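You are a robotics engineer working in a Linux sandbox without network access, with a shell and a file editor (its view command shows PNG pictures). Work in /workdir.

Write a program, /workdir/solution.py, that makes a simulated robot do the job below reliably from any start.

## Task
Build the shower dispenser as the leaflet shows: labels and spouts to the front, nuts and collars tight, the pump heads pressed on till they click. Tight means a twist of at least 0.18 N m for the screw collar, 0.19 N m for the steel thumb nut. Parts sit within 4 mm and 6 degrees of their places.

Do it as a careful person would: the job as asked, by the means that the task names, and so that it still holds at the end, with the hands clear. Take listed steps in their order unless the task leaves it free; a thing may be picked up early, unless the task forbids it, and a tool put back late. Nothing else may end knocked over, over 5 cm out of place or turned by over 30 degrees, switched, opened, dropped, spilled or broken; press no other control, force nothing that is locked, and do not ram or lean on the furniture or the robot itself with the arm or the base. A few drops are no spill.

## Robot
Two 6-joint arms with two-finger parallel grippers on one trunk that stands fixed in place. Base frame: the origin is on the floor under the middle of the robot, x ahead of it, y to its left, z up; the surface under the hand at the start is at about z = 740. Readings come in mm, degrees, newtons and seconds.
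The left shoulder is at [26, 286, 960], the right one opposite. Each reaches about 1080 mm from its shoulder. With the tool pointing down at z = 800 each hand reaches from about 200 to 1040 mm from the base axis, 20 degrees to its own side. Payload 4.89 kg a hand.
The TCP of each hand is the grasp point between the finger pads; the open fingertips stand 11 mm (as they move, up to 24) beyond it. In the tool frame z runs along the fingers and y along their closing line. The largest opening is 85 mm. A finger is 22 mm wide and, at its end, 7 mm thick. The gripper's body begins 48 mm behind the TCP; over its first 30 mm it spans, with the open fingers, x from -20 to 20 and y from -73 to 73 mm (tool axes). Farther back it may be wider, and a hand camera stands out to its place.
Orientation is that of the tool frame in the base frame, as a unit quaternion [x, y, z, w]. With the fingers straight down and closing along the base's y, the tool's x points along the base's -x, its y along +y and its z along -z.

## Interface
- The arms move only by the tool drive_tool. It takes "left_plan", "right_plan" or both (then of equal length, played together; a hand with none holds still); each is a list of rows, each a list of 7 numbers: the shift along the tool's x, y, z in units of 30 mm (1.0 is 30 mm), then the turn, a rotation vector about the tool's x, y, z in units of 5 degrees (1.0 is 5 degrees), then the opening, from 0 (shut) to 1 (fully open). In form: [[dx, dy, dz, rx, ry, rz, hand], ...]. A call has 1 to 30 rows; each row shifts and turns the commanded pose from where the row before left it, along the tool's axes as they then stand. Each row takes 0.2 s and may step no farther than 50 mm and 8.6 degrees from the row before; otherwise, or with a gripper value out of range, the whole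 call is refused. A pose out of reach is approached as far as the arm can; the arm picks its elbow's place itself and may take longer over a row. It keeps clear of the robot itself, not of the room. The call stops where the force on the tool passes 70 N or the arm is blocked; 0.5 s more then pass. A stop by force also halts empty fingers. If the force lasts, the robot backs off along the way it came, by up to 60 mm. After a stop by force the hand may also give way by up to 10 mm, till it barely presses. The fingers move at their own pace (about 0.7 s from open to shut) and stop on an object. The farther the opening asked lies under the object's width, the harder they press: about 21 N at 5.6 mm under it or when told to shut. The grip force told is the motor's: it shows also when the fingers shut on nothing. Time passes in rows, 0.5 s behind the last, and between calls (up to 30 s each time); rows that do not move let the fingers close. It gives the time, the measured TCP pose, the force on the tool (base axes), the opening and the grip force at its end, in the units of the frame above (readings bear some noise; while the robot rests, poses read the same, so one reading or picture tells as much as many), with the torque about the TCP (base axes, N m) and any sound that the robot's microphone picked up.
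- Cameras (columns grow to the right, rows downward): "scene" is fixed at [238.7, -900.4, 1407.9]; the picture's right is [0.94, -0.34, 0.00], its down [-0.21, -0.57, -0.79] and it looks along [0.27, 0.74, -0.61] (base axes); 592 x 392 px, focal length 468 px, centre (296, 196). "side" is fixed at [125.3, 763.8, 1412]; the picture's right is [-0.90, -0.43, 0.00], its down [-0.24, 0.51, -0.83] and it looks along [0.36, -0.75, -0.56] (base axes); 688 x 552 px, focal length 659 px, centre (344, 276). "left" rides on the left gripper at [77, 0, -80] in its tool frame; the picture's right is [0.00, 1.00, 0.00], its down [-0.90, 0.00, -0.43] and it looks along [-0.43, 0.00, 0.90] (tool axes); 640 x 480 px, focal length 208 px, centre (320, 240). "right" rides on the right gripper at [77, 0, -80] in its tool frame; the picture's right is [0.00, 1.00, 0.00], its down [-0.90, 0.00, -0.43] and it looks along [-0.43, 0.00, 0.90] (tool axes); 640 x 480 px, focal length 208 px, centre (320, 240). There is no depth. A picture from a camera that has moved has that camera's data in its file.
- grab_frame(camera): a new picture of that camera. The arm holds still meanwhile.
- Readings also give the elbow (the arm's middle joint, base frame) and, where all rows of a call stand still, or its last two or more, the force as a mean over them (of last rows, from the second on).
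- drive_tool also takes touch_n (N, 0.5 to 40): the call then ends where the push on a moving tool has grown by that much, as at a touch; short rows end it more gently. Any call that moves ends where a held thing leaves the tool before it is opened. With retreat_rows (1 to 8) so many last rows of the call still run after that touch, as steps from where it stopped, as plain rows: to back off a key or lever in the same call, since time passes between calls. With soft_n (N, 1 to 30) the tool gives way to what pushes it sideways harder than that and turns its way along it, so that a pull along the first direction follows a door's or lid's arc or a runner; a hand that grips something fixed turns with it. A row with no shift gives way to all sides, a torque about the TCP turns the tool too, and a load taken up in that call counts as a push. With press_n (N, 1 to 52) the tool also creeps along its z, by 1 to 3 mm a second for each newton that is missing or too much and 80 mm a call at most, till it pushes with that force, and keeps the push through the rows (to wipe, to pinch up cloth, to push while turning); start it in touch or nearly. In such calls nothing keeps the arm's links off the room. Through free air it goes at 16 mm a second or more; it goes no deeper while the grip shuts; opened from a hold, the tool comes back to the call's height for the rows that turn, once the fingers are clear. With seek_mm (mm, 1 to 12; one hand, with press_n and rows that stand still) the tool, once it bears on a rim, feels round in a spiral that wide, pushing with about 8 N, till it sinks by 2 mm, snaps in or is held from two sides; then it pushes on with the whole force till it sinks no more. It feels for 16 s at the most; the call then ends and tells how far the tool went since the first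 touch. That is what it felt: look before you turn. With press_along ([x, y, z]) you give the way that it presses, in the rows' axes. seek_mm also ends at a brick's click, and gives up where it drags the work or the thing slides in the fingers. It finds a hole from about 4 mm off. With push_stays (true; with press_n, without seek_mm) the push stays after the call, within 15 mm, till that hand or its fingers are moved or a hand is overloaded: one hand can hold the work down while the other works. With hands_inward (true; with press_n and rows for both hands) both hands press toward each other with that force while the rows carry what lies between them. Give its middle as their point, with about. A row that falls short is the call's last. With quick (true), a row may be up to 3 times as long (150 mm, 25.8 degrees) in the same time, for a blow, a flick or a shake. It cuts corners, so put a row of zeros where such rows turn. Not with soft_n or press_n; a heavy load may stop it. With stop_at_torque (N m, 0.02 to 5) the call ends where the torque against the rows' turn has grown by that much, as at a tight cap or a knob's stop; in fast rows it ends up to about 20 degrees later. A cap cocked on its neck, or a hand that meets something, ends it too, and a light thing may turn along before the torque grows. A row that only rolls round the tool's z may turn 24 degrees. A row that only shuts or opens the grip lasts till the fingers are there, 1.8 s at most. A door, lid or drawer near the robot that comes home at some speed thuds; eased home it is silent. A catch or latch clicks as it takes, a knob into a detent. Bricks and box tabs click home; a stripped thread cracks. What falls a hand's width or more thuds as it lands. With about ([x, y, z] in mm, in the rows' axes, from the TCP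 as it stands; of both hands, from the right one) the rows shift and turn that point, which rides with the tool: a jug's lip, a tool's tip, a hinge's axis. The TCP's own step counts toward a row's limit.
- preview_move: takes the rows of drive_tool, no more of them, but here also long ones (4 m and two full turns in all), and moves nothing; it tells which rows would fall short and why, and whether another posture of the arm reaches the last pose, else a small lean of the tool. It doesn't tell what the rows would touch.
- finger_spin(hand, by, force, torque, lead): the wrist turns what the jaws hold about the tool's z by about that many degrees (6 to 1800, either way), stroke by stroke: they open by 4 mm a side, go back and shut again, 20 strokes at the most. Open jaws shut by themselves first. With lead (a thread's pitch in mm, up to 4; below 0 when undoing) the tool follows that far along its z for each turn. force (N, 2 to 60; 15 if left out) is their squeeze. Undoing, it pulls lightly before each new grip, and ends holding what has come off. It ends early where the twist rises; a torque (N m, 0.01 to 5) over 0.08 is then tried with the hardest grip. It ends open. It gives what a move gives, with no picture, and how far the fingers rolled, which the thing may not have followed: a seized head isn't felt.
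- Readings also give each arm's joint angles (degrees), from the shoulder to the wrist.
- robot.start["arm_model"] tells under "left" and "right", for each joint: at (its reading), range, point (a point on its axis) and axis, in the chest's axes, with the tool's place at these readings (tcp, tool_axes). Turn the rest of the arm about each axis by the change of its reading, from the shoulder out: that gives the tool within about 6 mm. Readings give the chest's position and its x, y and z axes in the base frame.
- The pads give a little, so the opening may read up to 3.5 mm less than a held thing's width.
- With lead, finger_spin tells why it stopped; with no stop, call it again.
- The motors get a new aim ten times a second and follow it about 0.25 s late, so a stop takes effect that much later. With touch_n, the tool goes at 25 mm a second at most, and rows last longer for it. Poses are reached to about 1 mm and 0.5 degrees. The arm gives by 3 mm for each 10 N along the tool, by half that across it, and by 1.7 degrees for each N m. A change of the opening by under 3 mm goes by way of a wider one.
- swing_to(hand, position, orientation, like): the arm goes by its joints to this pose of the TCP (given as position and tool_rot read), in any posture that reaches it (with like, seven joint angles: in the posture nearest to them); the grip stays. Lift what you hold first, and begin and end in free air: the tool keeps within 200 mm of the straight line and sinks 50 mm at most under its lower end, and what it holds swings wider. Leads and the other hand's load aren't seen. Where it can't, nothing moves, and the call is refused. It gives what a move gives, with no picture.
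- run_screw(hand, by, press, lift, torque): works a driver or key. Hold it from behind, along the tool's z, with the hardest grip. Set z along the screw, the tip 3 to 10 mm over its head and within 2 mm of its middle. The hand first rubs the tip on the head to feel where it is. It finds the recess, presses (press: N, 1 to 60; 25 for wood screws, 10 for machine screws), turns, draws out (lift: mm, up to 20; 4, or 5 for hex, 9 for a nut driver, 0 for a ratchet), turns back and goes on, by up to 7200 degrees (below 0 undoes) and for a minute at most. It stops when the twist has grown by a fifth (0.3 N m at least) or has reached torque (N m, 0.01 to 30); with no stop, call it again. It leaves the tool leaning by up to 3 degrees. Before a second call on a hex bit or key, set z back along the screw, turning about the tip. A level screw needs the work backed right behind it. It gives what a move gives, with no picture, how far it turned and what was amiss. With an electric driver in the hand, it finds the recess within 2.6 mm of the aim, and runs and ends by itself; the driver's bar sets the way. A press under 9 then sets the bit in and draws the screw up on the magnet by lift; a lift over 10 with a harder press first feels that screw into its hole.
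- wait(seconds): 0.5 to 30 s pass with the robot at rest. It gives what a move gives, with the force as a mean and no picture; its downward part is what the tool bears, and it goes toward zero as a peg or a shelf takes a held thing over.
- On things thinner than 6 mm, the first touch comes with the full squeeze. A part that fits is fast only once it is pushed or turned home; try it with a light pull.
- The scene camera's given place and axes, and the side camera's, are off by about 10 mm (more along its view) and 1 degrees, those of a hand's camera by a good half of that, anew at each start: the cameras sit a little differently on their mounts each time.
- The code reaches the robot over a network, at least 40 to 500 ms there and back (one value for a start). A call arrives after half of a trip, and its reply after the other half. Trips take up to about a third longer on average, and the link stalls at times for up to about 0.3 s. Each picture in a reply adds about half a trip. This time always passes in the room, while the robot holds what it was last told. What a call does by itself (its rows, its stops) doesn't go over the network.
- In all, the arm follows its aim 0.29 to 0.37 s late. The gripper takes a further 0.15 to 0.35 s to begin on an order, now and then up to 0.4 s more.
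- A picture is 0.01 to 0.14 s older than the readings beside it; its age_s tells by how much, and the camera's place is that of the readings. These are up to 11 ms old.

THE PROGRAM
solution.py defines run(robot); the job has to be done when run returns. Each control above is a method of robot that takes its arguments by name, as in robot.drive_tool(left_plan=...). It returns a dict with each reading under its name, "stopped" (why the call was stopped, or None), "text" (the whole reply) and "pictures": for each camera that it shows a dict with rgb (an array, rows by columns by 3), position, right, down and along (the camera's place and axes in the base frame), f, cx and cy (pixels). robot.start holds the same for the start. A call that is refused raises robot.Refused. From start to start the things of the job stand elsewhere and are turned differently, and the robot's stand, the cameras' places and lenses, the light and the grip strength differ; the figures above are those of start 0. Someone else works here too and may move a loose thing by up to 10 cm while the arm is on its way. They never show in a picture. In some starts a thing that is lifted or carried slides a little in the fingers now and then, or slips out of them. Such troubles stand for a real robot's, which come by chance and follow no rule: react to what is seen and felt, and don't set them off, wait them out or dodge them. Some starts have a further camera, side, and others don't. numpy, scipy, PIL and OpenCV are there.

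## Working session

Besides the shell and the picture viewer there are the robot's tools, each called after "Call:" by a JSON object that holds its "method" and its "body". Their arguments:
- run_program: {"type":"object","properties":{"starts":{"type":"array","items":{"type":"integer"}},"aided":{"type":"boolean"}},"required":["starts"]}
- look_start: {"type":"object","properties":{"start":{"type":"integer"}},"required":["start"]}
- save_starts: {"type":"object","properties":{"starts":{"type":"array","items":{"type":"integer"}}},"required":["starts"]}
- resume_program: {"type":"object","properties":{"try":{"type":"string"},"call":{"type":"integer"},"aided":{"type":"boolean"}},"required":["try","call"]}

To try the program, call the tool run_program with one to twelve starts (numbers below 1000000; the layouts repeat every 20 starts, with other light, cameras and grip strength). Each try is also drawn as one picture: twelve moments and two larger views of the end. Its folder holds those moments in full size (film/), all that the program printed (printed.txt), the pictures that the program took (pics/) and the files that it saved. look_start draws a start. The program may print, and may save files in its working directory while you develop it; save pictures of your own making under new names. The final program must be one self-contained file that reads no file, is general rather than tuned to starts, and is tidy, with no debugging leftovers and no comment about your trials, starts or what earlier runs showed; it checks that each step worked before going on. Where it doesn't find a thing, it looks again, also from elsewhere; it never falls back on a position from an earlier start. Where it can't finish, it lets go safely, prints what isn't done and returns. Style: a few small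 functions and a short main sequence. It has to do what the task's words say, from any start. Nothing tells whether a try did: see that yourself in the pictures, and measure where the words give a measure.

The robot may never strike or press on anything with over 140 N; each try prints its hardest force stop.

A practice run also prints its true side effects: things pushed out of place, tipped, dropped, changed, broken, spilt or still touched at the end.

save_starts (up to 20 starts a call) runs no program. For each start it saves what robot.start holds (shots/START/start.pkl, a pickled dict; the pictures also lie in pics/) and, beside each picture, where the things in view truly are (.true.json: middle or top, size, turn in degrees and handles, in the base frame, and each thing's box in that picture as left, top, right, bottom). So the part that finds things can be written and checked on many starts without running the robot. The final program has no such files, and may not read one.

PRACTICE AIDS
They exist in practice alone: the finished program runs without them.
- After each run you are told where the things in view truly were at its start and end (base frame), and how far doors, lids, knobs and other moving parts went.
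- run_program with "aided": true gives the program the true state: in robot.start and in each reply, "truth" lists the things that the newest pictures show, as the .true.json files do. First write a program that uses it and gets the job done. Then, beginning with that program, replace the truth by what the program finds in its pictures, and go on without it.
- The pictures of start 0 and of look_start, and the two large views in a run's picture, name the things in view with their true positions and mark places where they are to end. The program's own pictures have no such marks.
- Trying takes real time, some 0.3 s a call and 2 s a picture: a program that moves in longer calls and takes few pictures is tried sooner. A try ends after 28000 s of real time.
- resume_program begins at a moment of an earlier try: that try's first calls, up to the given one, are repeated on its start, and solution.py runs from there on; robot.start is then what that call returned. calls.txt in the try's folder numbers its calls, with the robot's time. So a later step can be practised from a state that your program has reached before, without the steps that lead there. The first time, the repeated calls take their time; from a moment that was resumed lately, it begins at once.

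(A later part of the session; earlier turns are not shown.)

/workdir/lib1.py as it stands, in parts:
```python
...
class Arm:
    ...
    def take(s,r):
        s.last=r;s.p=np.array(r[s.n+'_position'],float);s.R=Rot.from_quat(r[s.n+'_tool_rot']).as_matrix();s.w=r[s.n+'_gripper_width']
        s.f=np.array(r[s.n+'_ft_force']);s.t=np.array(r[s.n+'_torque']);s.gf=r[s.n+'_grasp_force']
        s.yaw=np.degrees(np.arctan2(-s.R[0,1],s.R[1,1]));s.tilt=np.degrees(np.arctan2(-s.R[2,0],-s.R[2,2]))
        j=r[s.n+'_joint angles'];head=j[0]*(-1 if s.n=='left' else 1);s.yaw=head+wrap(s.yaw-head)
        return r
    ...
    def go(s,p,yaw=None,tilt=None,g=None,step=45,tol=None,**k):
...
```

View /workdir/v/a.png

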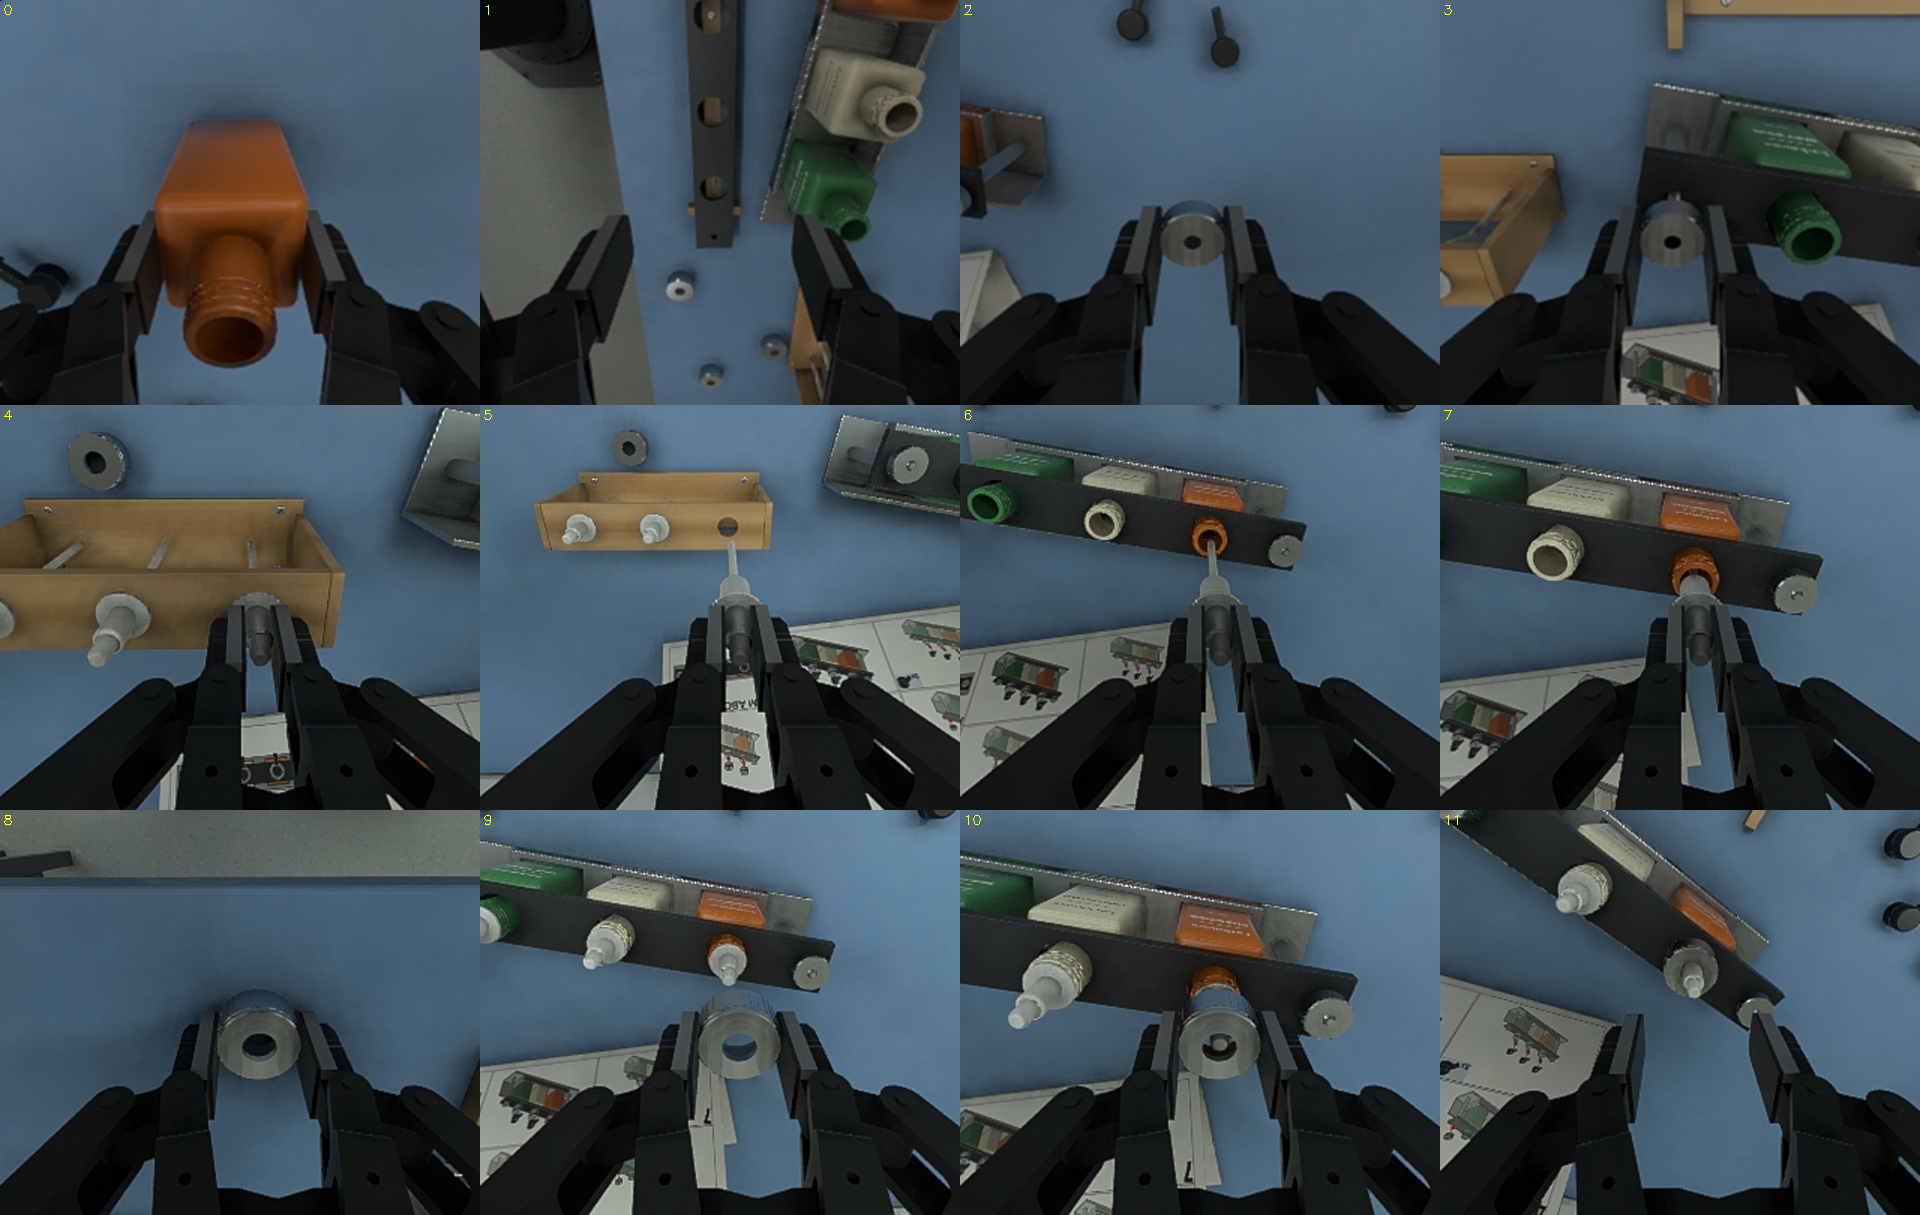

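```bash
cd /workdir; cat lib1.py > solution.py; cat >> solution.py <<'EOF'
def run(robot):
    T={(t['name'],tuple(t['centre'])):t for t in robot.start['truth']}
    L=Arm(robot,'left');A=Arm(robot,'right');log=[]
    def snap(a,tag):
        p=a.snap();log.append((a.n,tag,a.p.tolist(),a.yaw,a.w,a.truth))
        for t in a.truth: T[(t['name'],tuple(t['centre']))]=t
    def of(n): return [t for t in T.values() if n in t['name']+'$']
    for a,o,s in((A,L,-1),(L,A,1)):
        o.take(robot.wait(seconds=.5));o.go([420,-s*480,1080],0,g=1);a.take(robot.wait(seconds=.5))
        for x,y,yaw in((500,420,0),(720,400,0),(740,90,0),(500,110,0)):
            a.go([x,s*y,1060],yaw,g=1);snap(a,'survey')
        b=np.array(of('lock bar')[0]['centre'])
        for dx,dy,z,yaw in((0,0,940,0),(0,40,940,-90),(0,-40,940,90),(20,0,1040,-s*170)):
            a.go([b[0]+dx,b[1]+dy,z],yaw);snap(a,'bar')
        if s==-1:
            a.go([a.p[0],a.p[1],1040],0)
            for t in of('collar')[:3]:
                a.go([*t['centre'][:2],930],0,g=.6);snap(a,'collar')
            t=of('pump$')[0];a.go([*t['centre'][:2],940],0,g=.4);snap(a,'pump')
        else:
            t=of('bracket')[0];a.go([t['centre'][0],t['centre'][1],1040],0);a.go([t['centre'][0],t['centre'][1],950],0);snap(a,'bracket')
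            for t in of('nut')[:2]+of('head')[:1]:
                a.go([*t['centre'][:2],930],0,g=.5);snap(a,t['name'])
            a.go([a.p[0],a.p[1],1040],0,g=1)
            for t in of('bottle')[:3]:
                a.go([min(t['centre'][0],850),t['centre'][1],1030],(t['yaw']+45)%90-45);snap(a,t['name'])
    pickle.dump((log,list(T.values())),open('log.pkl','wb'))
    print(robot.preview_move(left_plan=[[-20,0,0,0,0,0,1]]))
EOF
```

```text
(no output)
```

Call:
{"method": "run_program", "body": {"starts": [1,2,3,4], "aided": true}}

```text
start 1: the program ran to its end; ended at 110 s after 65 calls; force stops 0; side effects: none; picture: runs/016_start1/film.png
truly, at the start (base frame, mm): dispenser bracket middle [623.0, 47.0, 799.0], turned 104.0 degrees; orange shampoo bottle middle [663.0, 324.0, 796.0], turned -179.0 degrees; pump middle [649.0, -190.0, 809.0], turned -90.0 degrees; cream conditioner bottle middle [818.0, 514.0, 796.0], turned 170.0 degrees; pump middle [649.0, -250.0, 809.0], turned -90.0 degrees; green body wash bottle middle [705.0, 479.0, 796.0], turned 58.0 degrees; pump middle [649.0, -310.0, 809.0], turned -90.0 degrees; lock bar middle [514.0, 50.0, 756.0], turned -90.0 degrees; screw collar middle [459.0, -118.0, 749.0], turned -81.0 degrees; pump head middle [577.0, 330.0, 750.0], turned -129.0 degrees; screw collar middle [523.0, -254.0, 749.0], turned -96.0 degrees; pump head middle [511.0, 274.0, 750.0], turned -88.0 degrees; screw collar middle [507.0, -324.0, 749.0], turned -118.0 degrees; pump head middle [558.0, 494.0, 750.0], turned -100.0 degrees; steel thumb nut middle [584.0, 258.0, 747.0], turned -72.0 degrees; steel thumb nut middle [565.0, 419.0, 747.0], turned -113.0 degrees
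truly, at the end (base frame, mm): dispenser bracket middle [623.0, 47.0, 799.0], turned 104.0 degrees; orange shampoo bottle middle [663.0, 324.0, 796.0], turned -179.0 degrees; pump middle [649.0, -190.0, 809.0], turned -90.0 degrees; cream conditioner bottle middle [818.0, 514.0, 796.0], turned 170.0 degrees; pump middle [649.0, -250.0, 809.0], turned -90.0 degrees; green body wash bottle middle [705.0, 479.0, 796.0], turned 58.0 degrees; pump middle [649.0, -310.0, 809.0], turned -90.0 degrees; lock bar middle [514.0, 50.0, 756.0], turned -90.0 degrees; screw collar middle [459.0, -118.0, 749.0], turned -81.0 degrees; pump head middle [577.0, 330.0, 750.0], turned -129.0 degrees; screw collar middle [523.0, -254.0, 749.0], turned -96.0 degrees; pump head middle [511.0, 274.0, 750.0], turned -88.0 degrees; screw collar middle [507.0, -324.0, 749.0], turned -118.0 degrees; pump head middle [558.0, 494.0, 750.0], turned -100.0 degrees; steel thumb nut middle [584.0, 258.0, 747.0], turned -72.0 degrees; steel thumb nut middle [565.0, 419.0, 747.0], turned -113.0 degrees
e)', 'left hand would fall short': 'row 1 (row 1: joint 3 at its end (1 is at the shoulder); short by 342.0 mm and 0.0 degrees; no clear posture reaches the last pose from here)', 'truth': [{'name': 'dispenser bracket', 'centre': [623.0, 47.0, 799.0], 'size': [316.0, 68.0, 118.0], 'yaw': 104.0, 'tilt': 0, 'foot_top_z': [740.0, 857.0]}, {'name': 'orange shampoo bottle', 'centre': [663.0, 324.0, 796.0], 'size': [50.0, 50.0, 113.0], 'yaw': -179.0, 'tilt': 0, 'foot_top_z': [740.0, 853.0]}, {'name': 'pump', 'centre': [649.0, -190.0, 809.0], 'size': [24.0, 24.0, 122.0], 'yaw': -90.0, 'tilt': 0, 'foot_top_z': [748.0, 870.0]}, {'name': 'cream conditioner bottle', 'centre': [818.0, 514.0, 796.0], 'size': [50.0, 50.0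, 113.0], 'yaw': 170.0, 'tilt': 0, 'foot_top_z': [740.0, 853.0]}, {'name': 'pump', 'centre': [649.0, -250.0, 809.0], 'size': [24.0, 24.0, 122.0], 'yaw': -90.0, 'tilt': 0, 'foot_top_z': [748.0, 870.0]}, {'name': 'green body wash bottle', 'centre': [705.0, 479.0, 796.0], 'size': [50.0, 50.0, 113.0], 'yaw': 58.0, 'tilt': 0, 'foot_top_z': [740.0, 853.0]}, {'name': 'pump', 'centre': [649.0, -310.0, 809.0], 'size': [24.0, 24.0, 122.0], 'yaw': -90.0, 'tilt': 0, 'foot_top_z': [748.0, 870.0]}, {'name': 'lock bar', 'centre': [514.0, 50.0, 756.0], 'size': [306.0, 40.0, 8.0], 'yaw': -90.0, 'tilt': 0, 'foot_top_z': [752.0, 760.0]}, {'name': 'screw collar', 'centre': [459.0, -118.0, 749.0], 'size': [33.0, 33.0, 18.0], 'yaw': -81.0, 'tilt': 0, 'foot_top_z': [740.0, 758.0]}, {'name': 'pump head', 'centre': [577.0, 330.0, 750.0], 'size': [25.0, 48.0, 20.0], 'yaw': -129.0, 'tilt': 0, 'foot_top_z': [740.0, 760.0]}, {'name': 'screw collar', 'centre': [523.0, -254.0, 749.0], 'size': [33.0, 33.0, 18.0], 'yaw': -96.0, 'tilt': 0, 'foot_top_z': [740.0, 758.0]}, {'name': 'pump head', 'centre': [511.0, 274.0, 750.0], 'size': [25.0, 48.0, 20.0], 'yaw': -88.0, 'tilt': 0, 'foot_top_z': [740.0, 760.0]}, {'name': 'screw collar', 'centre': [507.0, -324.0, 749.0], 'size': [33.0, 33.0, 18.0], 'yaw': -118.0, 'tilt': 0, 'foot_top_z': [740.0, 758.0]}, {'name': 'pump head', 'centre': [558.0, 494.0, 750.0], 'size': [25.0, 48.0, 20.0], 'yaw': -100.0, 'tilt': 0, 'foot_top_z': [740.0, 760.0]}, {'name': 'steel thumb nut', 'centre': [584.0, 258.0, 747.0], 'size': [25.0, 25.0, 14.0], 'yaw': -72.0, 'tilt': 0, 'foot_top_z': [740.0, 754.0]}, {'name': 'steel thumb nut', 'centre': [565.0, 419.0, 747.0], 'size': [25.0, 25.0, 14.0], 'yaw': -113.0, 'tilt': 0, 'foot_top_z': [740.0, 754.0]}], 'pictures': {}}

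start 2: the program ran to its end; ended at 99 s after 65 calls; force stops 0; side effects: none; picture: runs/016_start2/film.png
truly, at the start (base frame, mm): dispenser bracket middle [616.0, -61.0, 799.0], turned -102.0 degrees; orange shampoo bottle middle [731.0, 53.0, 796.0], turned 32.0 degrees; pump middle [649.0, -290.0, 809.0], turned -90.0 degrees; cream conditioner bottle middle [688.0, 274.0, 796.0], turned -11.0 degrees; pump middle [649.0, -350.0, 809.0], turned -90.0 degrees; green body wash bottle middle [809.0, 287.0, 796.0], turned -121.0 degrees; pump middle [649.0, -410.0, 809.0], turned -90.0 degrees; lock bar middle [511.0, -49.0, 756.0], turned -89.0 degrees; screw collar middle [502.0, -262.0, 749.0], turned -101.0 degrees; pump head middle [484.0, 189.0, 750.0], turned -90.0 degrees; screw collar middle [556.0, -270.0, 749.0], turned -88.0 degrees; pump head middle [591.0, 283.0, 750.0], turned 49.0 degrees; screw collar middle [509.0, -412.0, 749.0], turned 12.0 degrees; pump head middle [513.0, 297.0, 750.0], turned 48.0 degrees; steel thumb nut middle [580.0, 227.0, 747.0], turned -99.0 degrees; steel thumb nut middle [664.0, 184.0, 747.0], turned -114.0 degrees
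truly, at the end (base frame, mm): dispenser bracket middle [616.0, -61.0, 799.0], turned -102.0 degrees; orange shampoo bottle middle [731.0, 53.0, 796.0], turned 32.0 degrees; pump middle [649.0, -290.0, 809.0], turned -90.0 degrees; cream conditioner bottle middle [688.0, 274.0, 796.0], turned -11.0 degrees; pump middle [649.0, -350.0, 809.0], turned -90.0 degrees; green body wash bottle middle [809.0, 287.0, 796.0], turned -121.0 degrees; pump middle [649.0, -410.0, 809.0], turned -90.0 degrees; lock bar middle [511.0, -49.0, 756.0], turned -89.0 degrees; screw collar middle [502.0, -262.0, 749.0], turned -101.0 degrees; pump head middle [484.0, 189.0, 750.0], turned -90.0 degrees; screw collar middle [556.0, -270.0, 749.0], turned -88.0 degrees; pump head middle [591.0, 283.0, 750.0], turned 49.0 degrees; screw collar middle [509.0, -412.0, 749.0], turned 12.0 degrees; pump head middle [513.0, 297.0, 750.0], turned 48.0 degrees; steel thumb nut middle [580.0, 227.0, 747.0], turned -99.0 degrees; steel thumb nut middle [664.0, 184.0, 747.0], turned -114.0 degrees
here)', 'left hand would fall short': 'row 1 (row 1: joint 3 at its end (1 is at the shoulder); short by 488.0 mm and 0.0 degrees; no clear posture reaches the last pose from here)', 'truth': [{'name': 'dispenser bracket', 'centre': [616.0, -61.0, 799.0], 'size': [316.0, 68.0, 118.0], 'yaw': -102.0, 'tilt': 0, 'foot_top_z': [740.0, 857.0]}, {'name': 'orange shampoo bottle', 'centre': [731.0, 53.0, 796.0], 'size': [50.0, 50.0, 113.0], 'yaw': 32.0, 'tilt': 0, 'foot_top_z': [740.0, 853.0]}, {'name': 'pump', 'centre': [649.0, -290.0, 809.0], 'size': [24.0, 24.0, 122.0], 'yaw': -90.0, 'tilt': 0, 'foot_top_z': [748.0, 870.0]}, {'name': 'cream conditioner bottle', 'centre': [688.0, 274.0, 796.0], 'size': [50.0, 50.0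, 113.0], 'yaw': -11.0, 'tilt': 0, 'foot_top_z': [740.0, 853.0]}, {'name': 'pump', 'centre': [649.0, -350.0, 809.0], 'size': [24.0, 24.0, 122.0], 'yaw': -90.0, 'tilt': 0, 'foot_top_z': [748.0, 870.0]}, {'name': 'green body wash bottle', 'centre': [809.0, 287.0, 796.0], 'size': [50.0, 50.0, 113.0], 'yaw': -121.0, 'tilt': 0, 'foot_top_z': [740.0, 853.0]}, {'name': 'pump', 'centre': [649.0, -410.0, 809.0], 'size': [24.0, 24.0, 122.0], 'yaw': -90.0, 'tilt': 0, 'foot_top_z': [748.0, 870.0]}, {'name': 'lock bar', 'centre': [511.0, -49.0, 756.0], 'size': [306.0, 40.0, 8.0], 'yaw': -89.0, 'tilt': 0, 'foot_top_z': [752.0, 760.0]}, {'name': 'screw collar', 'centre': [502.0, -262.0, 749.0], 'size': [33.0, 33.0, 18.0], 'yaw': -101.0, 'tilt': 0, 'foot_top_z': [740.0, 758.0]}, {'name': 'pump head', 'centre': [484.0, 189.0, 750.0], 'size': [25.0, 48.0, 20.0], 'yaw': -90.0, 'tilt': 0, 'foot_top_z': [740.0, 760.0]}, {'name': 'screw collar', 'centre': [556.0, -270.0, 749.0], 'size': [33.0, 33.0, 18.0], 'yaw': -88.0, 'tilt': 0, 'foot_top_z': [740.0, 758.0]}, {'name': 'pump head', 'centre': [591.0, 283.0, 750.0], 'size': [25.0, 48.0, 20.0], 'yaw': 49.0, 'tilt': 0, 'foot_top_z': [740.0, 760.0]}, {'name': 'screw collar', 'centre': [509.0, -412.0, 749.0], 'size': [33.0, 33.0, 18.0], 'yaw': 12.0, 'tilt': 0, 'foot_top_z': [740.0, 758.0]}, {'name': 'pump head', 'centre': [513.0, 297.0, 750.0], 'size': [25.0, 48.0, 20.0], 'yaw': 48.0, 'tilt': 0, 'foot_top_z': [740.0, 760.0]}, {'name': 'steel thumb nut', 'centre': [580.0, 227.0, 747.0], 'size': [25.0, 25.0, 14.0], 'yaw': -99.0, 'tilt': 0, 'foot_top_z': [740.0, 754.0]}, {'name': 'steel thumb nut', 'centre': [664.0, 184.0, 747.0], 'size': [25.0, 25.0, 14.0], 'yaw': -114.0, 'tilt': 0, 'foot_top_z': [740.0, 754.0]}], 'pictures': {}}

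start 3: the program ran to its end; ended at 118 s after 65 calls; force stops 0; side effects: none; picture: runs/016_start3/film.png
truly, at the start (base frame, mm): dispenser bracket middle [620.0, -44.0, 799.0], turned -83.0 degrees; orange shampoo bottle middle [786.0, 253.0, 796.0], turned -111.0 degrees; pump middle [649.0, -340.0, 809.0], turned -90.0 degrees; cream conditioner bottle middle [693.0, 175.0, 796.0], turned -127.0 degrees; pump middle [649.0, -400.0, 809.0], turned -90.0 degrees; green body wash bottle middle [500.0, 351.0, 796.0], turned -33.0 degrees; pump middle [649.0, -460.0, 809.0], turned -90.0 degrees; lock bar middle [514.0, -100.0, 756.0], turned -90.0 degrees; screw collar middle [550.0, -303.0, 749.0], turned 174.0 degrees; pump head middle [474.0, 99.0, 750.0], turned -74.0 degrees; screw collar middle [593.0, -379.0, 749.0], turned -112.0 degrees; pump head middle [510.0, 178.0, 750.0], turned -86.0 degrees; screw collar middle [508.0, -431.0, 749.0], turned -155.0 degrees; pump head middle [616.0, 227.0, 750.0], turned 41.0 degrees; steel thumb nut middle [617.0, 169.0, 747.0], turned -89.0 degrees; steel thumb nut middle [697.0, 268.0, 747.0], turned -4.0 degrees
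truly, at the end (base frame, mm): dispenser bracket middle [620.0, -44.0, 799.0], turned -83.0 degrees; orange shampoo bottle middle [786.0, 253.0, 796.0], turned -111.0 degrees; pump middle [649.0, -340.0, 809.0], turned -90.0 degrees; cream conditioner bottle middle [693.0, 175.0, 796.0], turned -127.0 degrees; pump middle [649.0, -400.0, 809.0], turned -90.0 degrees; green body wash bottle middle [500.0, 351.0, 796.0], turned -33.0 degrees; pump middle [649.0, -460.0, 809.0], turned -90.0 degrees; lock bar middle [514.0, -100.0, 756.0], turned -90.0 degrees; screw collar middle [550.0, -303.0, 749.0], turned 174.0 degrees; pump head middle [474.0, 99.0, 750.0], turned -74.0 degrees; screw collar middle [593.0, -379.0, 749.0], turned -112.0 degrees; pump head middle [510.0, 178.0, 750.0], turned -86.0 degrees; screw collar middle [508.0, -431.0, 749.0], turned -155.0 degrees; pump head middle [616.0, 227.0, 750.0], turned 41.0 degrees; steel thumb nut middle [617.0, 169.0, 747.0], turned -89.0 degrees; steel thumb nut middle [697.0, 268.0, 747.0], turned -4.0 degrees
e)', 'left hand would fall short': 'row 1 (row 1: joint 3 at its end (1 is at the shoulder); short by 157.0 mm and 0.0 degrees; no clear posture reaches the last pose from here)', 'truth': [{'name': 'dispenser bracket', 'centre': [620.0, -44.0, 799.0], 'size': [316.0, 68.0, 118.0], 'yaw': -83.0, 'tilt': 0, 'foot_top_z': [740.0, 857.0]}, {'name': 'orange shampoo bottle', 'centre': [786.0, 253.0, 796.0], 'size': [50.0, 50.0, 113.0], 'yaw': -111.0, 'tilt': 0, 'foot_top_z': [740.0, 853.0]}, {'name': 'pump', 'centre': [649.0, -340.0, 809.0], 'size': [24.0, 24.0, 122.0], 'yaw': -90.0, 'tilt': 0, 'foot_top_z': [748.0, 870.0]}, {'name': 'cream conditioner bottle', 'centre': [693.0, 175.0, 796.0], 'size': [50.0,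 50.0, 113.0], 'yaw': -127.0, 'tilt': 0, 'foot_top_z': [740.0, 853.0]}, {'name': 'pump', 'centre': [649.0, -400.0, 809.0], 'size': [24.0, 24.0, 122.0], 'yaw': -90.0, 'tilt': 0, 'foot_top_z': [748.0, 870.0]}, {'name': 'green body wash bottle', 'centre': [500.0, 351.0, 796.0], 'size': [50.0, 50.0, 113.0], 'yaw': -33.0, 'tilt': 0, 'foot_top_z': [740.0, 853.0]}, {'name': 'pump', 'centre': [649.0, -460.0, 809.0], 'size': [24.0, 24.0, 122.0], 'yaw': -90.0, 'tilt': 0, 'foot_top_z': [748.0, 870.0]}, {'name': 'lock bar', 'centre': [514.0, -100.0, 756.0], 'size': [306.0, 40.0, 8.0], 'yaw': -90.0, 'tilt': 0, 'foot_top_z': [752.0, 760.0]}, {'name': 'screw collar', 'centre': [550.0, -303.0, 749.0], 'size': [33.0, 33.0, 18.0], 'yaw': 174.0, 'tilt': 0, 'foot_top_z': [740.0, 758.0]}, {'name': 'pump head', 'centre': [474.0, 99.0, 750.0], 'size': [25.0, 48.0, 20.0], 'yaw': -74.0, 'tilt': 0, 'foot_top_z': [740.0, 760.0]}, {'name': 'screw collar', 'centre': [593.0, -379.0, 749.0], 'size': [33.0, 33.0, 18.0], 'yaw': -112.0, 'tilt': 0, 'foot_top_z': [740.0, 758.0]}, {'name': 'pump head', 'centre': [510.0, 178.0, 750.0], 'size': [25.0, 48.0, 20.0], 'yaw': -86.0, 'tilt': 0, 'foot_top_z': [740.0, 760.0]}, {'name': 'screw collar', 'centre': [508.0, -431.0, 749.0], 'size': [33.0, 33.0, 18.0], 'yaw': -155.0, 'tilt': 0, 'foot_top_z': [740.0, 758.0]}, {'name': 'pump head', 'centre': [616.0, 227.0, 750.0], 'size': [25.0, 48.0, 20.0], 'yaw': 41.0, 'tilt': 0, 'foot_top_z': [740.0, 760.0]}, {'name': 'steel thumb nut', 'centre': [617.0, 169.0, 747.0], 'size': [25.0, 25.0, 14.0], 'yaw': -89.0, 'tilt': 0, 'foot_top_z': [740.0, 754.0]}, {'name': 'steel thumb nut', 'centre': [697.0, 268.0, 747.0], 'size': [25.0, 25.0, 14.0], 'yaw': -4.0, 'tilt': 0, 'foot_top_z': [740.0, 754.0]}], 'pictures': {}}

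start 4: the program ran to its end; ended at 117 s after 65 calls; force stops 0; side effects: none; picture: runs/016_start4/film.png
truly, at the start (base frame, mm): dispenser bracket middle [639.0, -144.0, 799.0], turned 81.0 degrees; orange shampoo bottle middle [750.0, 178.0, 796.0], turned -10.0 degrees; pump middle [599.0, -340.0, 809.0], turned -90.0 degrees; cream conditioner bottle middle [627.0, 213.0, 796.0], turned -102.0 degrees; pump middle [599.0, -400.0, 809.0], turned -90.0 degrees; green body wash bottle middle [585.0, 104.0, 796.0], turned 179.0 degrees; pump middle [599.0, -460.0, 809.0], turned -90.0 degrees; lock bar middle [464.0, -100.0, 756.0], turned -90.0 degrees; screw collar middle [477.0, -291.0, 749.0], turned 86.0 degrees; pump head middle [463.0, 87.0, 750.0], turned -103.0 degrees; screw collar middle [512.0, -360.0, 749.0], turned -97.0 degrees; pump head middle [527.0, 208.0, 750.0], turned -132.0 degrees; screw collar middle [430.0, -406.0, 749.0], turned -8.0 degrees; pump head middle [437.0, 304.0, 750.0], turned -73.0 degrees; steel thumb nut middle [652.0, 84.0, 747.0], turned -171.0 degrees; steel thumb nut middle [522.0, 278.0, 747.0], turned -81.0 degrees
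truly, at the end (base frame, mm): dispenser bracket middle [639.0, -144.0, 799.0], turned 81.0 degrees; orange shampoo bottle middle [750.0, 178.0, 796.0], turned -10.0 degrees; pump middle [599.0, -340.0, 809.0], turned -90.0 degrees; cream conditioner bottle middle [627.0, 213.0, 796.0], turned -102.0 degrees; pump middle [599.0, -400.0, 809.0], turned -90.0 degrees; green body wash bottle middle [585.0, 104.0, 796.0], turned 179.0 degrees; pump middle [599.0, -460.0, 809.0], turned -90.0 degrees; lock bar middle [464.0, -100.0, 756.0], turned -90.0 degrees; screw collar middle [477.0, -291.0, 749.0], turned 86.0 degrees; pump head middle [463.0, 87.0, 750.0], turned -103.0 degrees; screw collar middle [512.0, -360.0, 749.0], turned -97.0 degrees; pump head middle [527.0, 208.0, 750.0], turned -132.0 degrees; screw collar middle [430.0, -406.0, 749.0], turned -8.0 degrees; pump head middle [437.0, 304.0, 750.0], turned -73.0 degrees; steel thumb nut middle [652.0, 84.0, 747.0], turned -171.0 degrees; steel thumb nut middle [522.0, 278.0, 747.0], turned -81.0 degrees
re)', 'left hand would fall short': 'row 1 (row 1: joint 3 at its end (1 is at the shoulder); short by 321.0 mm and 0.0 degrees; no clear posture reaches the last pose from here)', 'truth': [{'name': 'dispenser bracket', 'centre': [639.0, -144.0, 799.0], 'size': [316.0, 68.0, 118.0], 'yaw': 81.0, 'tilt': 0, 'foot_top_z': [740.0, 857.0]}, {'name': 'orange shampoo bottle', 'centre': [750.0, 178.0, 796.0], 'size': [50.0, 50.0, 113.0], 'yaw': -10.0, 'tilt': 0, 'foot_top_z': [740.0, 853.0]}, {'name': 'pump', 'centre': [599.0, -340.0, 809.0], 'size': [24.0, 24.0, 122.0], 'yaw': -90.0, 'tilt': 0, 'foot_top_z': [748.0, 870.0]}, {'name': 'cream conditioner bottle', 'centre': [627.0, 213.0, 796.0], 'size': [50.0, 50.0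, 113.0], 'yaw': -102.0, 'tilt': 0, 'foot_top_z': [740.0, 853.0]}, {'name': 'pump', 'centre': [599.0, -400.0, 809.0], 'size': [24.0, 24.0, 122.0], 'yaw': -90.0, 'tilt': 0, 'foot_top_z': [748.0, 870.0]}, {'name': 'green body wash bottle', 'centre': [585.0, 104.0, 796.0], 'size': [50.0, 50.0, 113.0], 'yaw': 179.0, 'tilt': 0, 'foot_top_z': [740.0, 853.0]}, {'name': 'pump', 'centre': [599.0, -460.0, 809.0], 'size': [24.0, 24.0, 122.0], 'yaw': -90.0, 'tilt': 0, 'foot_top_z': [748.0, 870.0]}, {'name': 'lock bar', 'centre': [464.0, -100.0, 756.0], 'size': [306.0, 40.0, 8.0], 'yaw': -90.0, 'tilt': 0, 'foot_top_z': [752.0, 760.0]}, {'name': 'screw collar', 'centre': [477.0, -291.0, 749.0], 'size': [33.0, 33.0, 18.0], 'yaw': 86.0, 'tilt': 0, 'foot_top_z': [740.0, 758.0]}, {'name': 'pump head', 'centre': [463.0, 87.0, 750.0], 'size': [25.0, 48.0, 20.0], 'yaw': -103.0, 'tilt': 0, 'foot_top_z': [740.0, 760.0]}, {'name': 'screw collar', 'centre': [512.0, -360.0, 749.0], 'size': [33.0, 33.0, 18.0], 'yaw': -97.0, 'tilt': 0, 'foot_top_z': [740.0, 758.0]}, {'name': 'pump head', 'centre': [527.0, 208.0, 750.0], 'size': [25.0, 48.0, 20.0], 'yaw': -132.0, 'tilt': 0, 'foot_top_z': [740.0, 760.0]}, {'name': 'screw collar', 'centre': [430.0, -406.0, 749.0], 'size': [33.0, 33.0, 18.0], 'yaw': -8.0, 'tilt': 0, 'foot_top_z': [740.0, 758.0]}, {'name': 'pump head', 'centre': [437.0, 304.0, 750.0], 'size': [25.0, 48.0, 20.0], 'yaw': -73.0, 'tilt': 0, 'foot_top_z': [740.0, 760.0]}, {'name': 'steel thumb nut', 'centre': [652.0, 84.0, 747.0], 'size': [25.0, 25.0, 14.0], 'yaw': -171.0, 'tilt': 0, 'foot_top_z': [740.0, 754.0]}, {'name': 'steel thumb nut', 'centre': [522.0, 278.0, 747.0], 'size': [25.0, 25.0, 14.0], 'yaw': -81.0, 'tilt': 0, 'foot_top_z': [740.0, 754.0]}], 'pictures': {}}
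```

```bash
cd /workdir; ls runs; ls runs/016*; ls -la --time-style=full-iso runs/01[6-9]*/calls.txt
```

```text
002_start1
003_start0
004_start0
005_start0
006_start0
007_start0
008_start0
009_start0
010_start0
011_start0
012_start0
013_start0
014_start0
015_start0
016_start1
016_start2
016_start3
016_start4
runs/016_start1:
calls.txt
film
film.png
log.pkl
pics
printed.txt
solution.py

runs/016_start2:
calls.txt
film
film.png
log.pkl
pics
printed.txt
solution.py

runs/016_start3:
calls.txt
film
film.png
log.pkl
pics
printed.txt
solution.py

runs/016_start4:
calls.txt
film
film.png
log.pkl
pics
printed.txt
solution.py
-rw-r--r-- 1 agent agent 1336 1970-01-01 00:00:00.000000000 +0000 runs/016_start1/calls.txt
-rw-r--r-- 1 agent agent 1327 1970-01-01 00:00:00.000000000 +0000 runs/016_start2/calls.txt
-rw-r--r-- 1 agent agent 1342 1970-01-01 00:00:00.000000000 +0000 runs/016_start3/calls.txt
-rw-r--r-- 1 agent agent 1341 1970-01-01 00:00:00.000000000 +0000 runs/016_start4/calls.txt
```

```bash
cd /workdir; sed -i '/preview_move/d' solution.py
```

```text
(no output)
```

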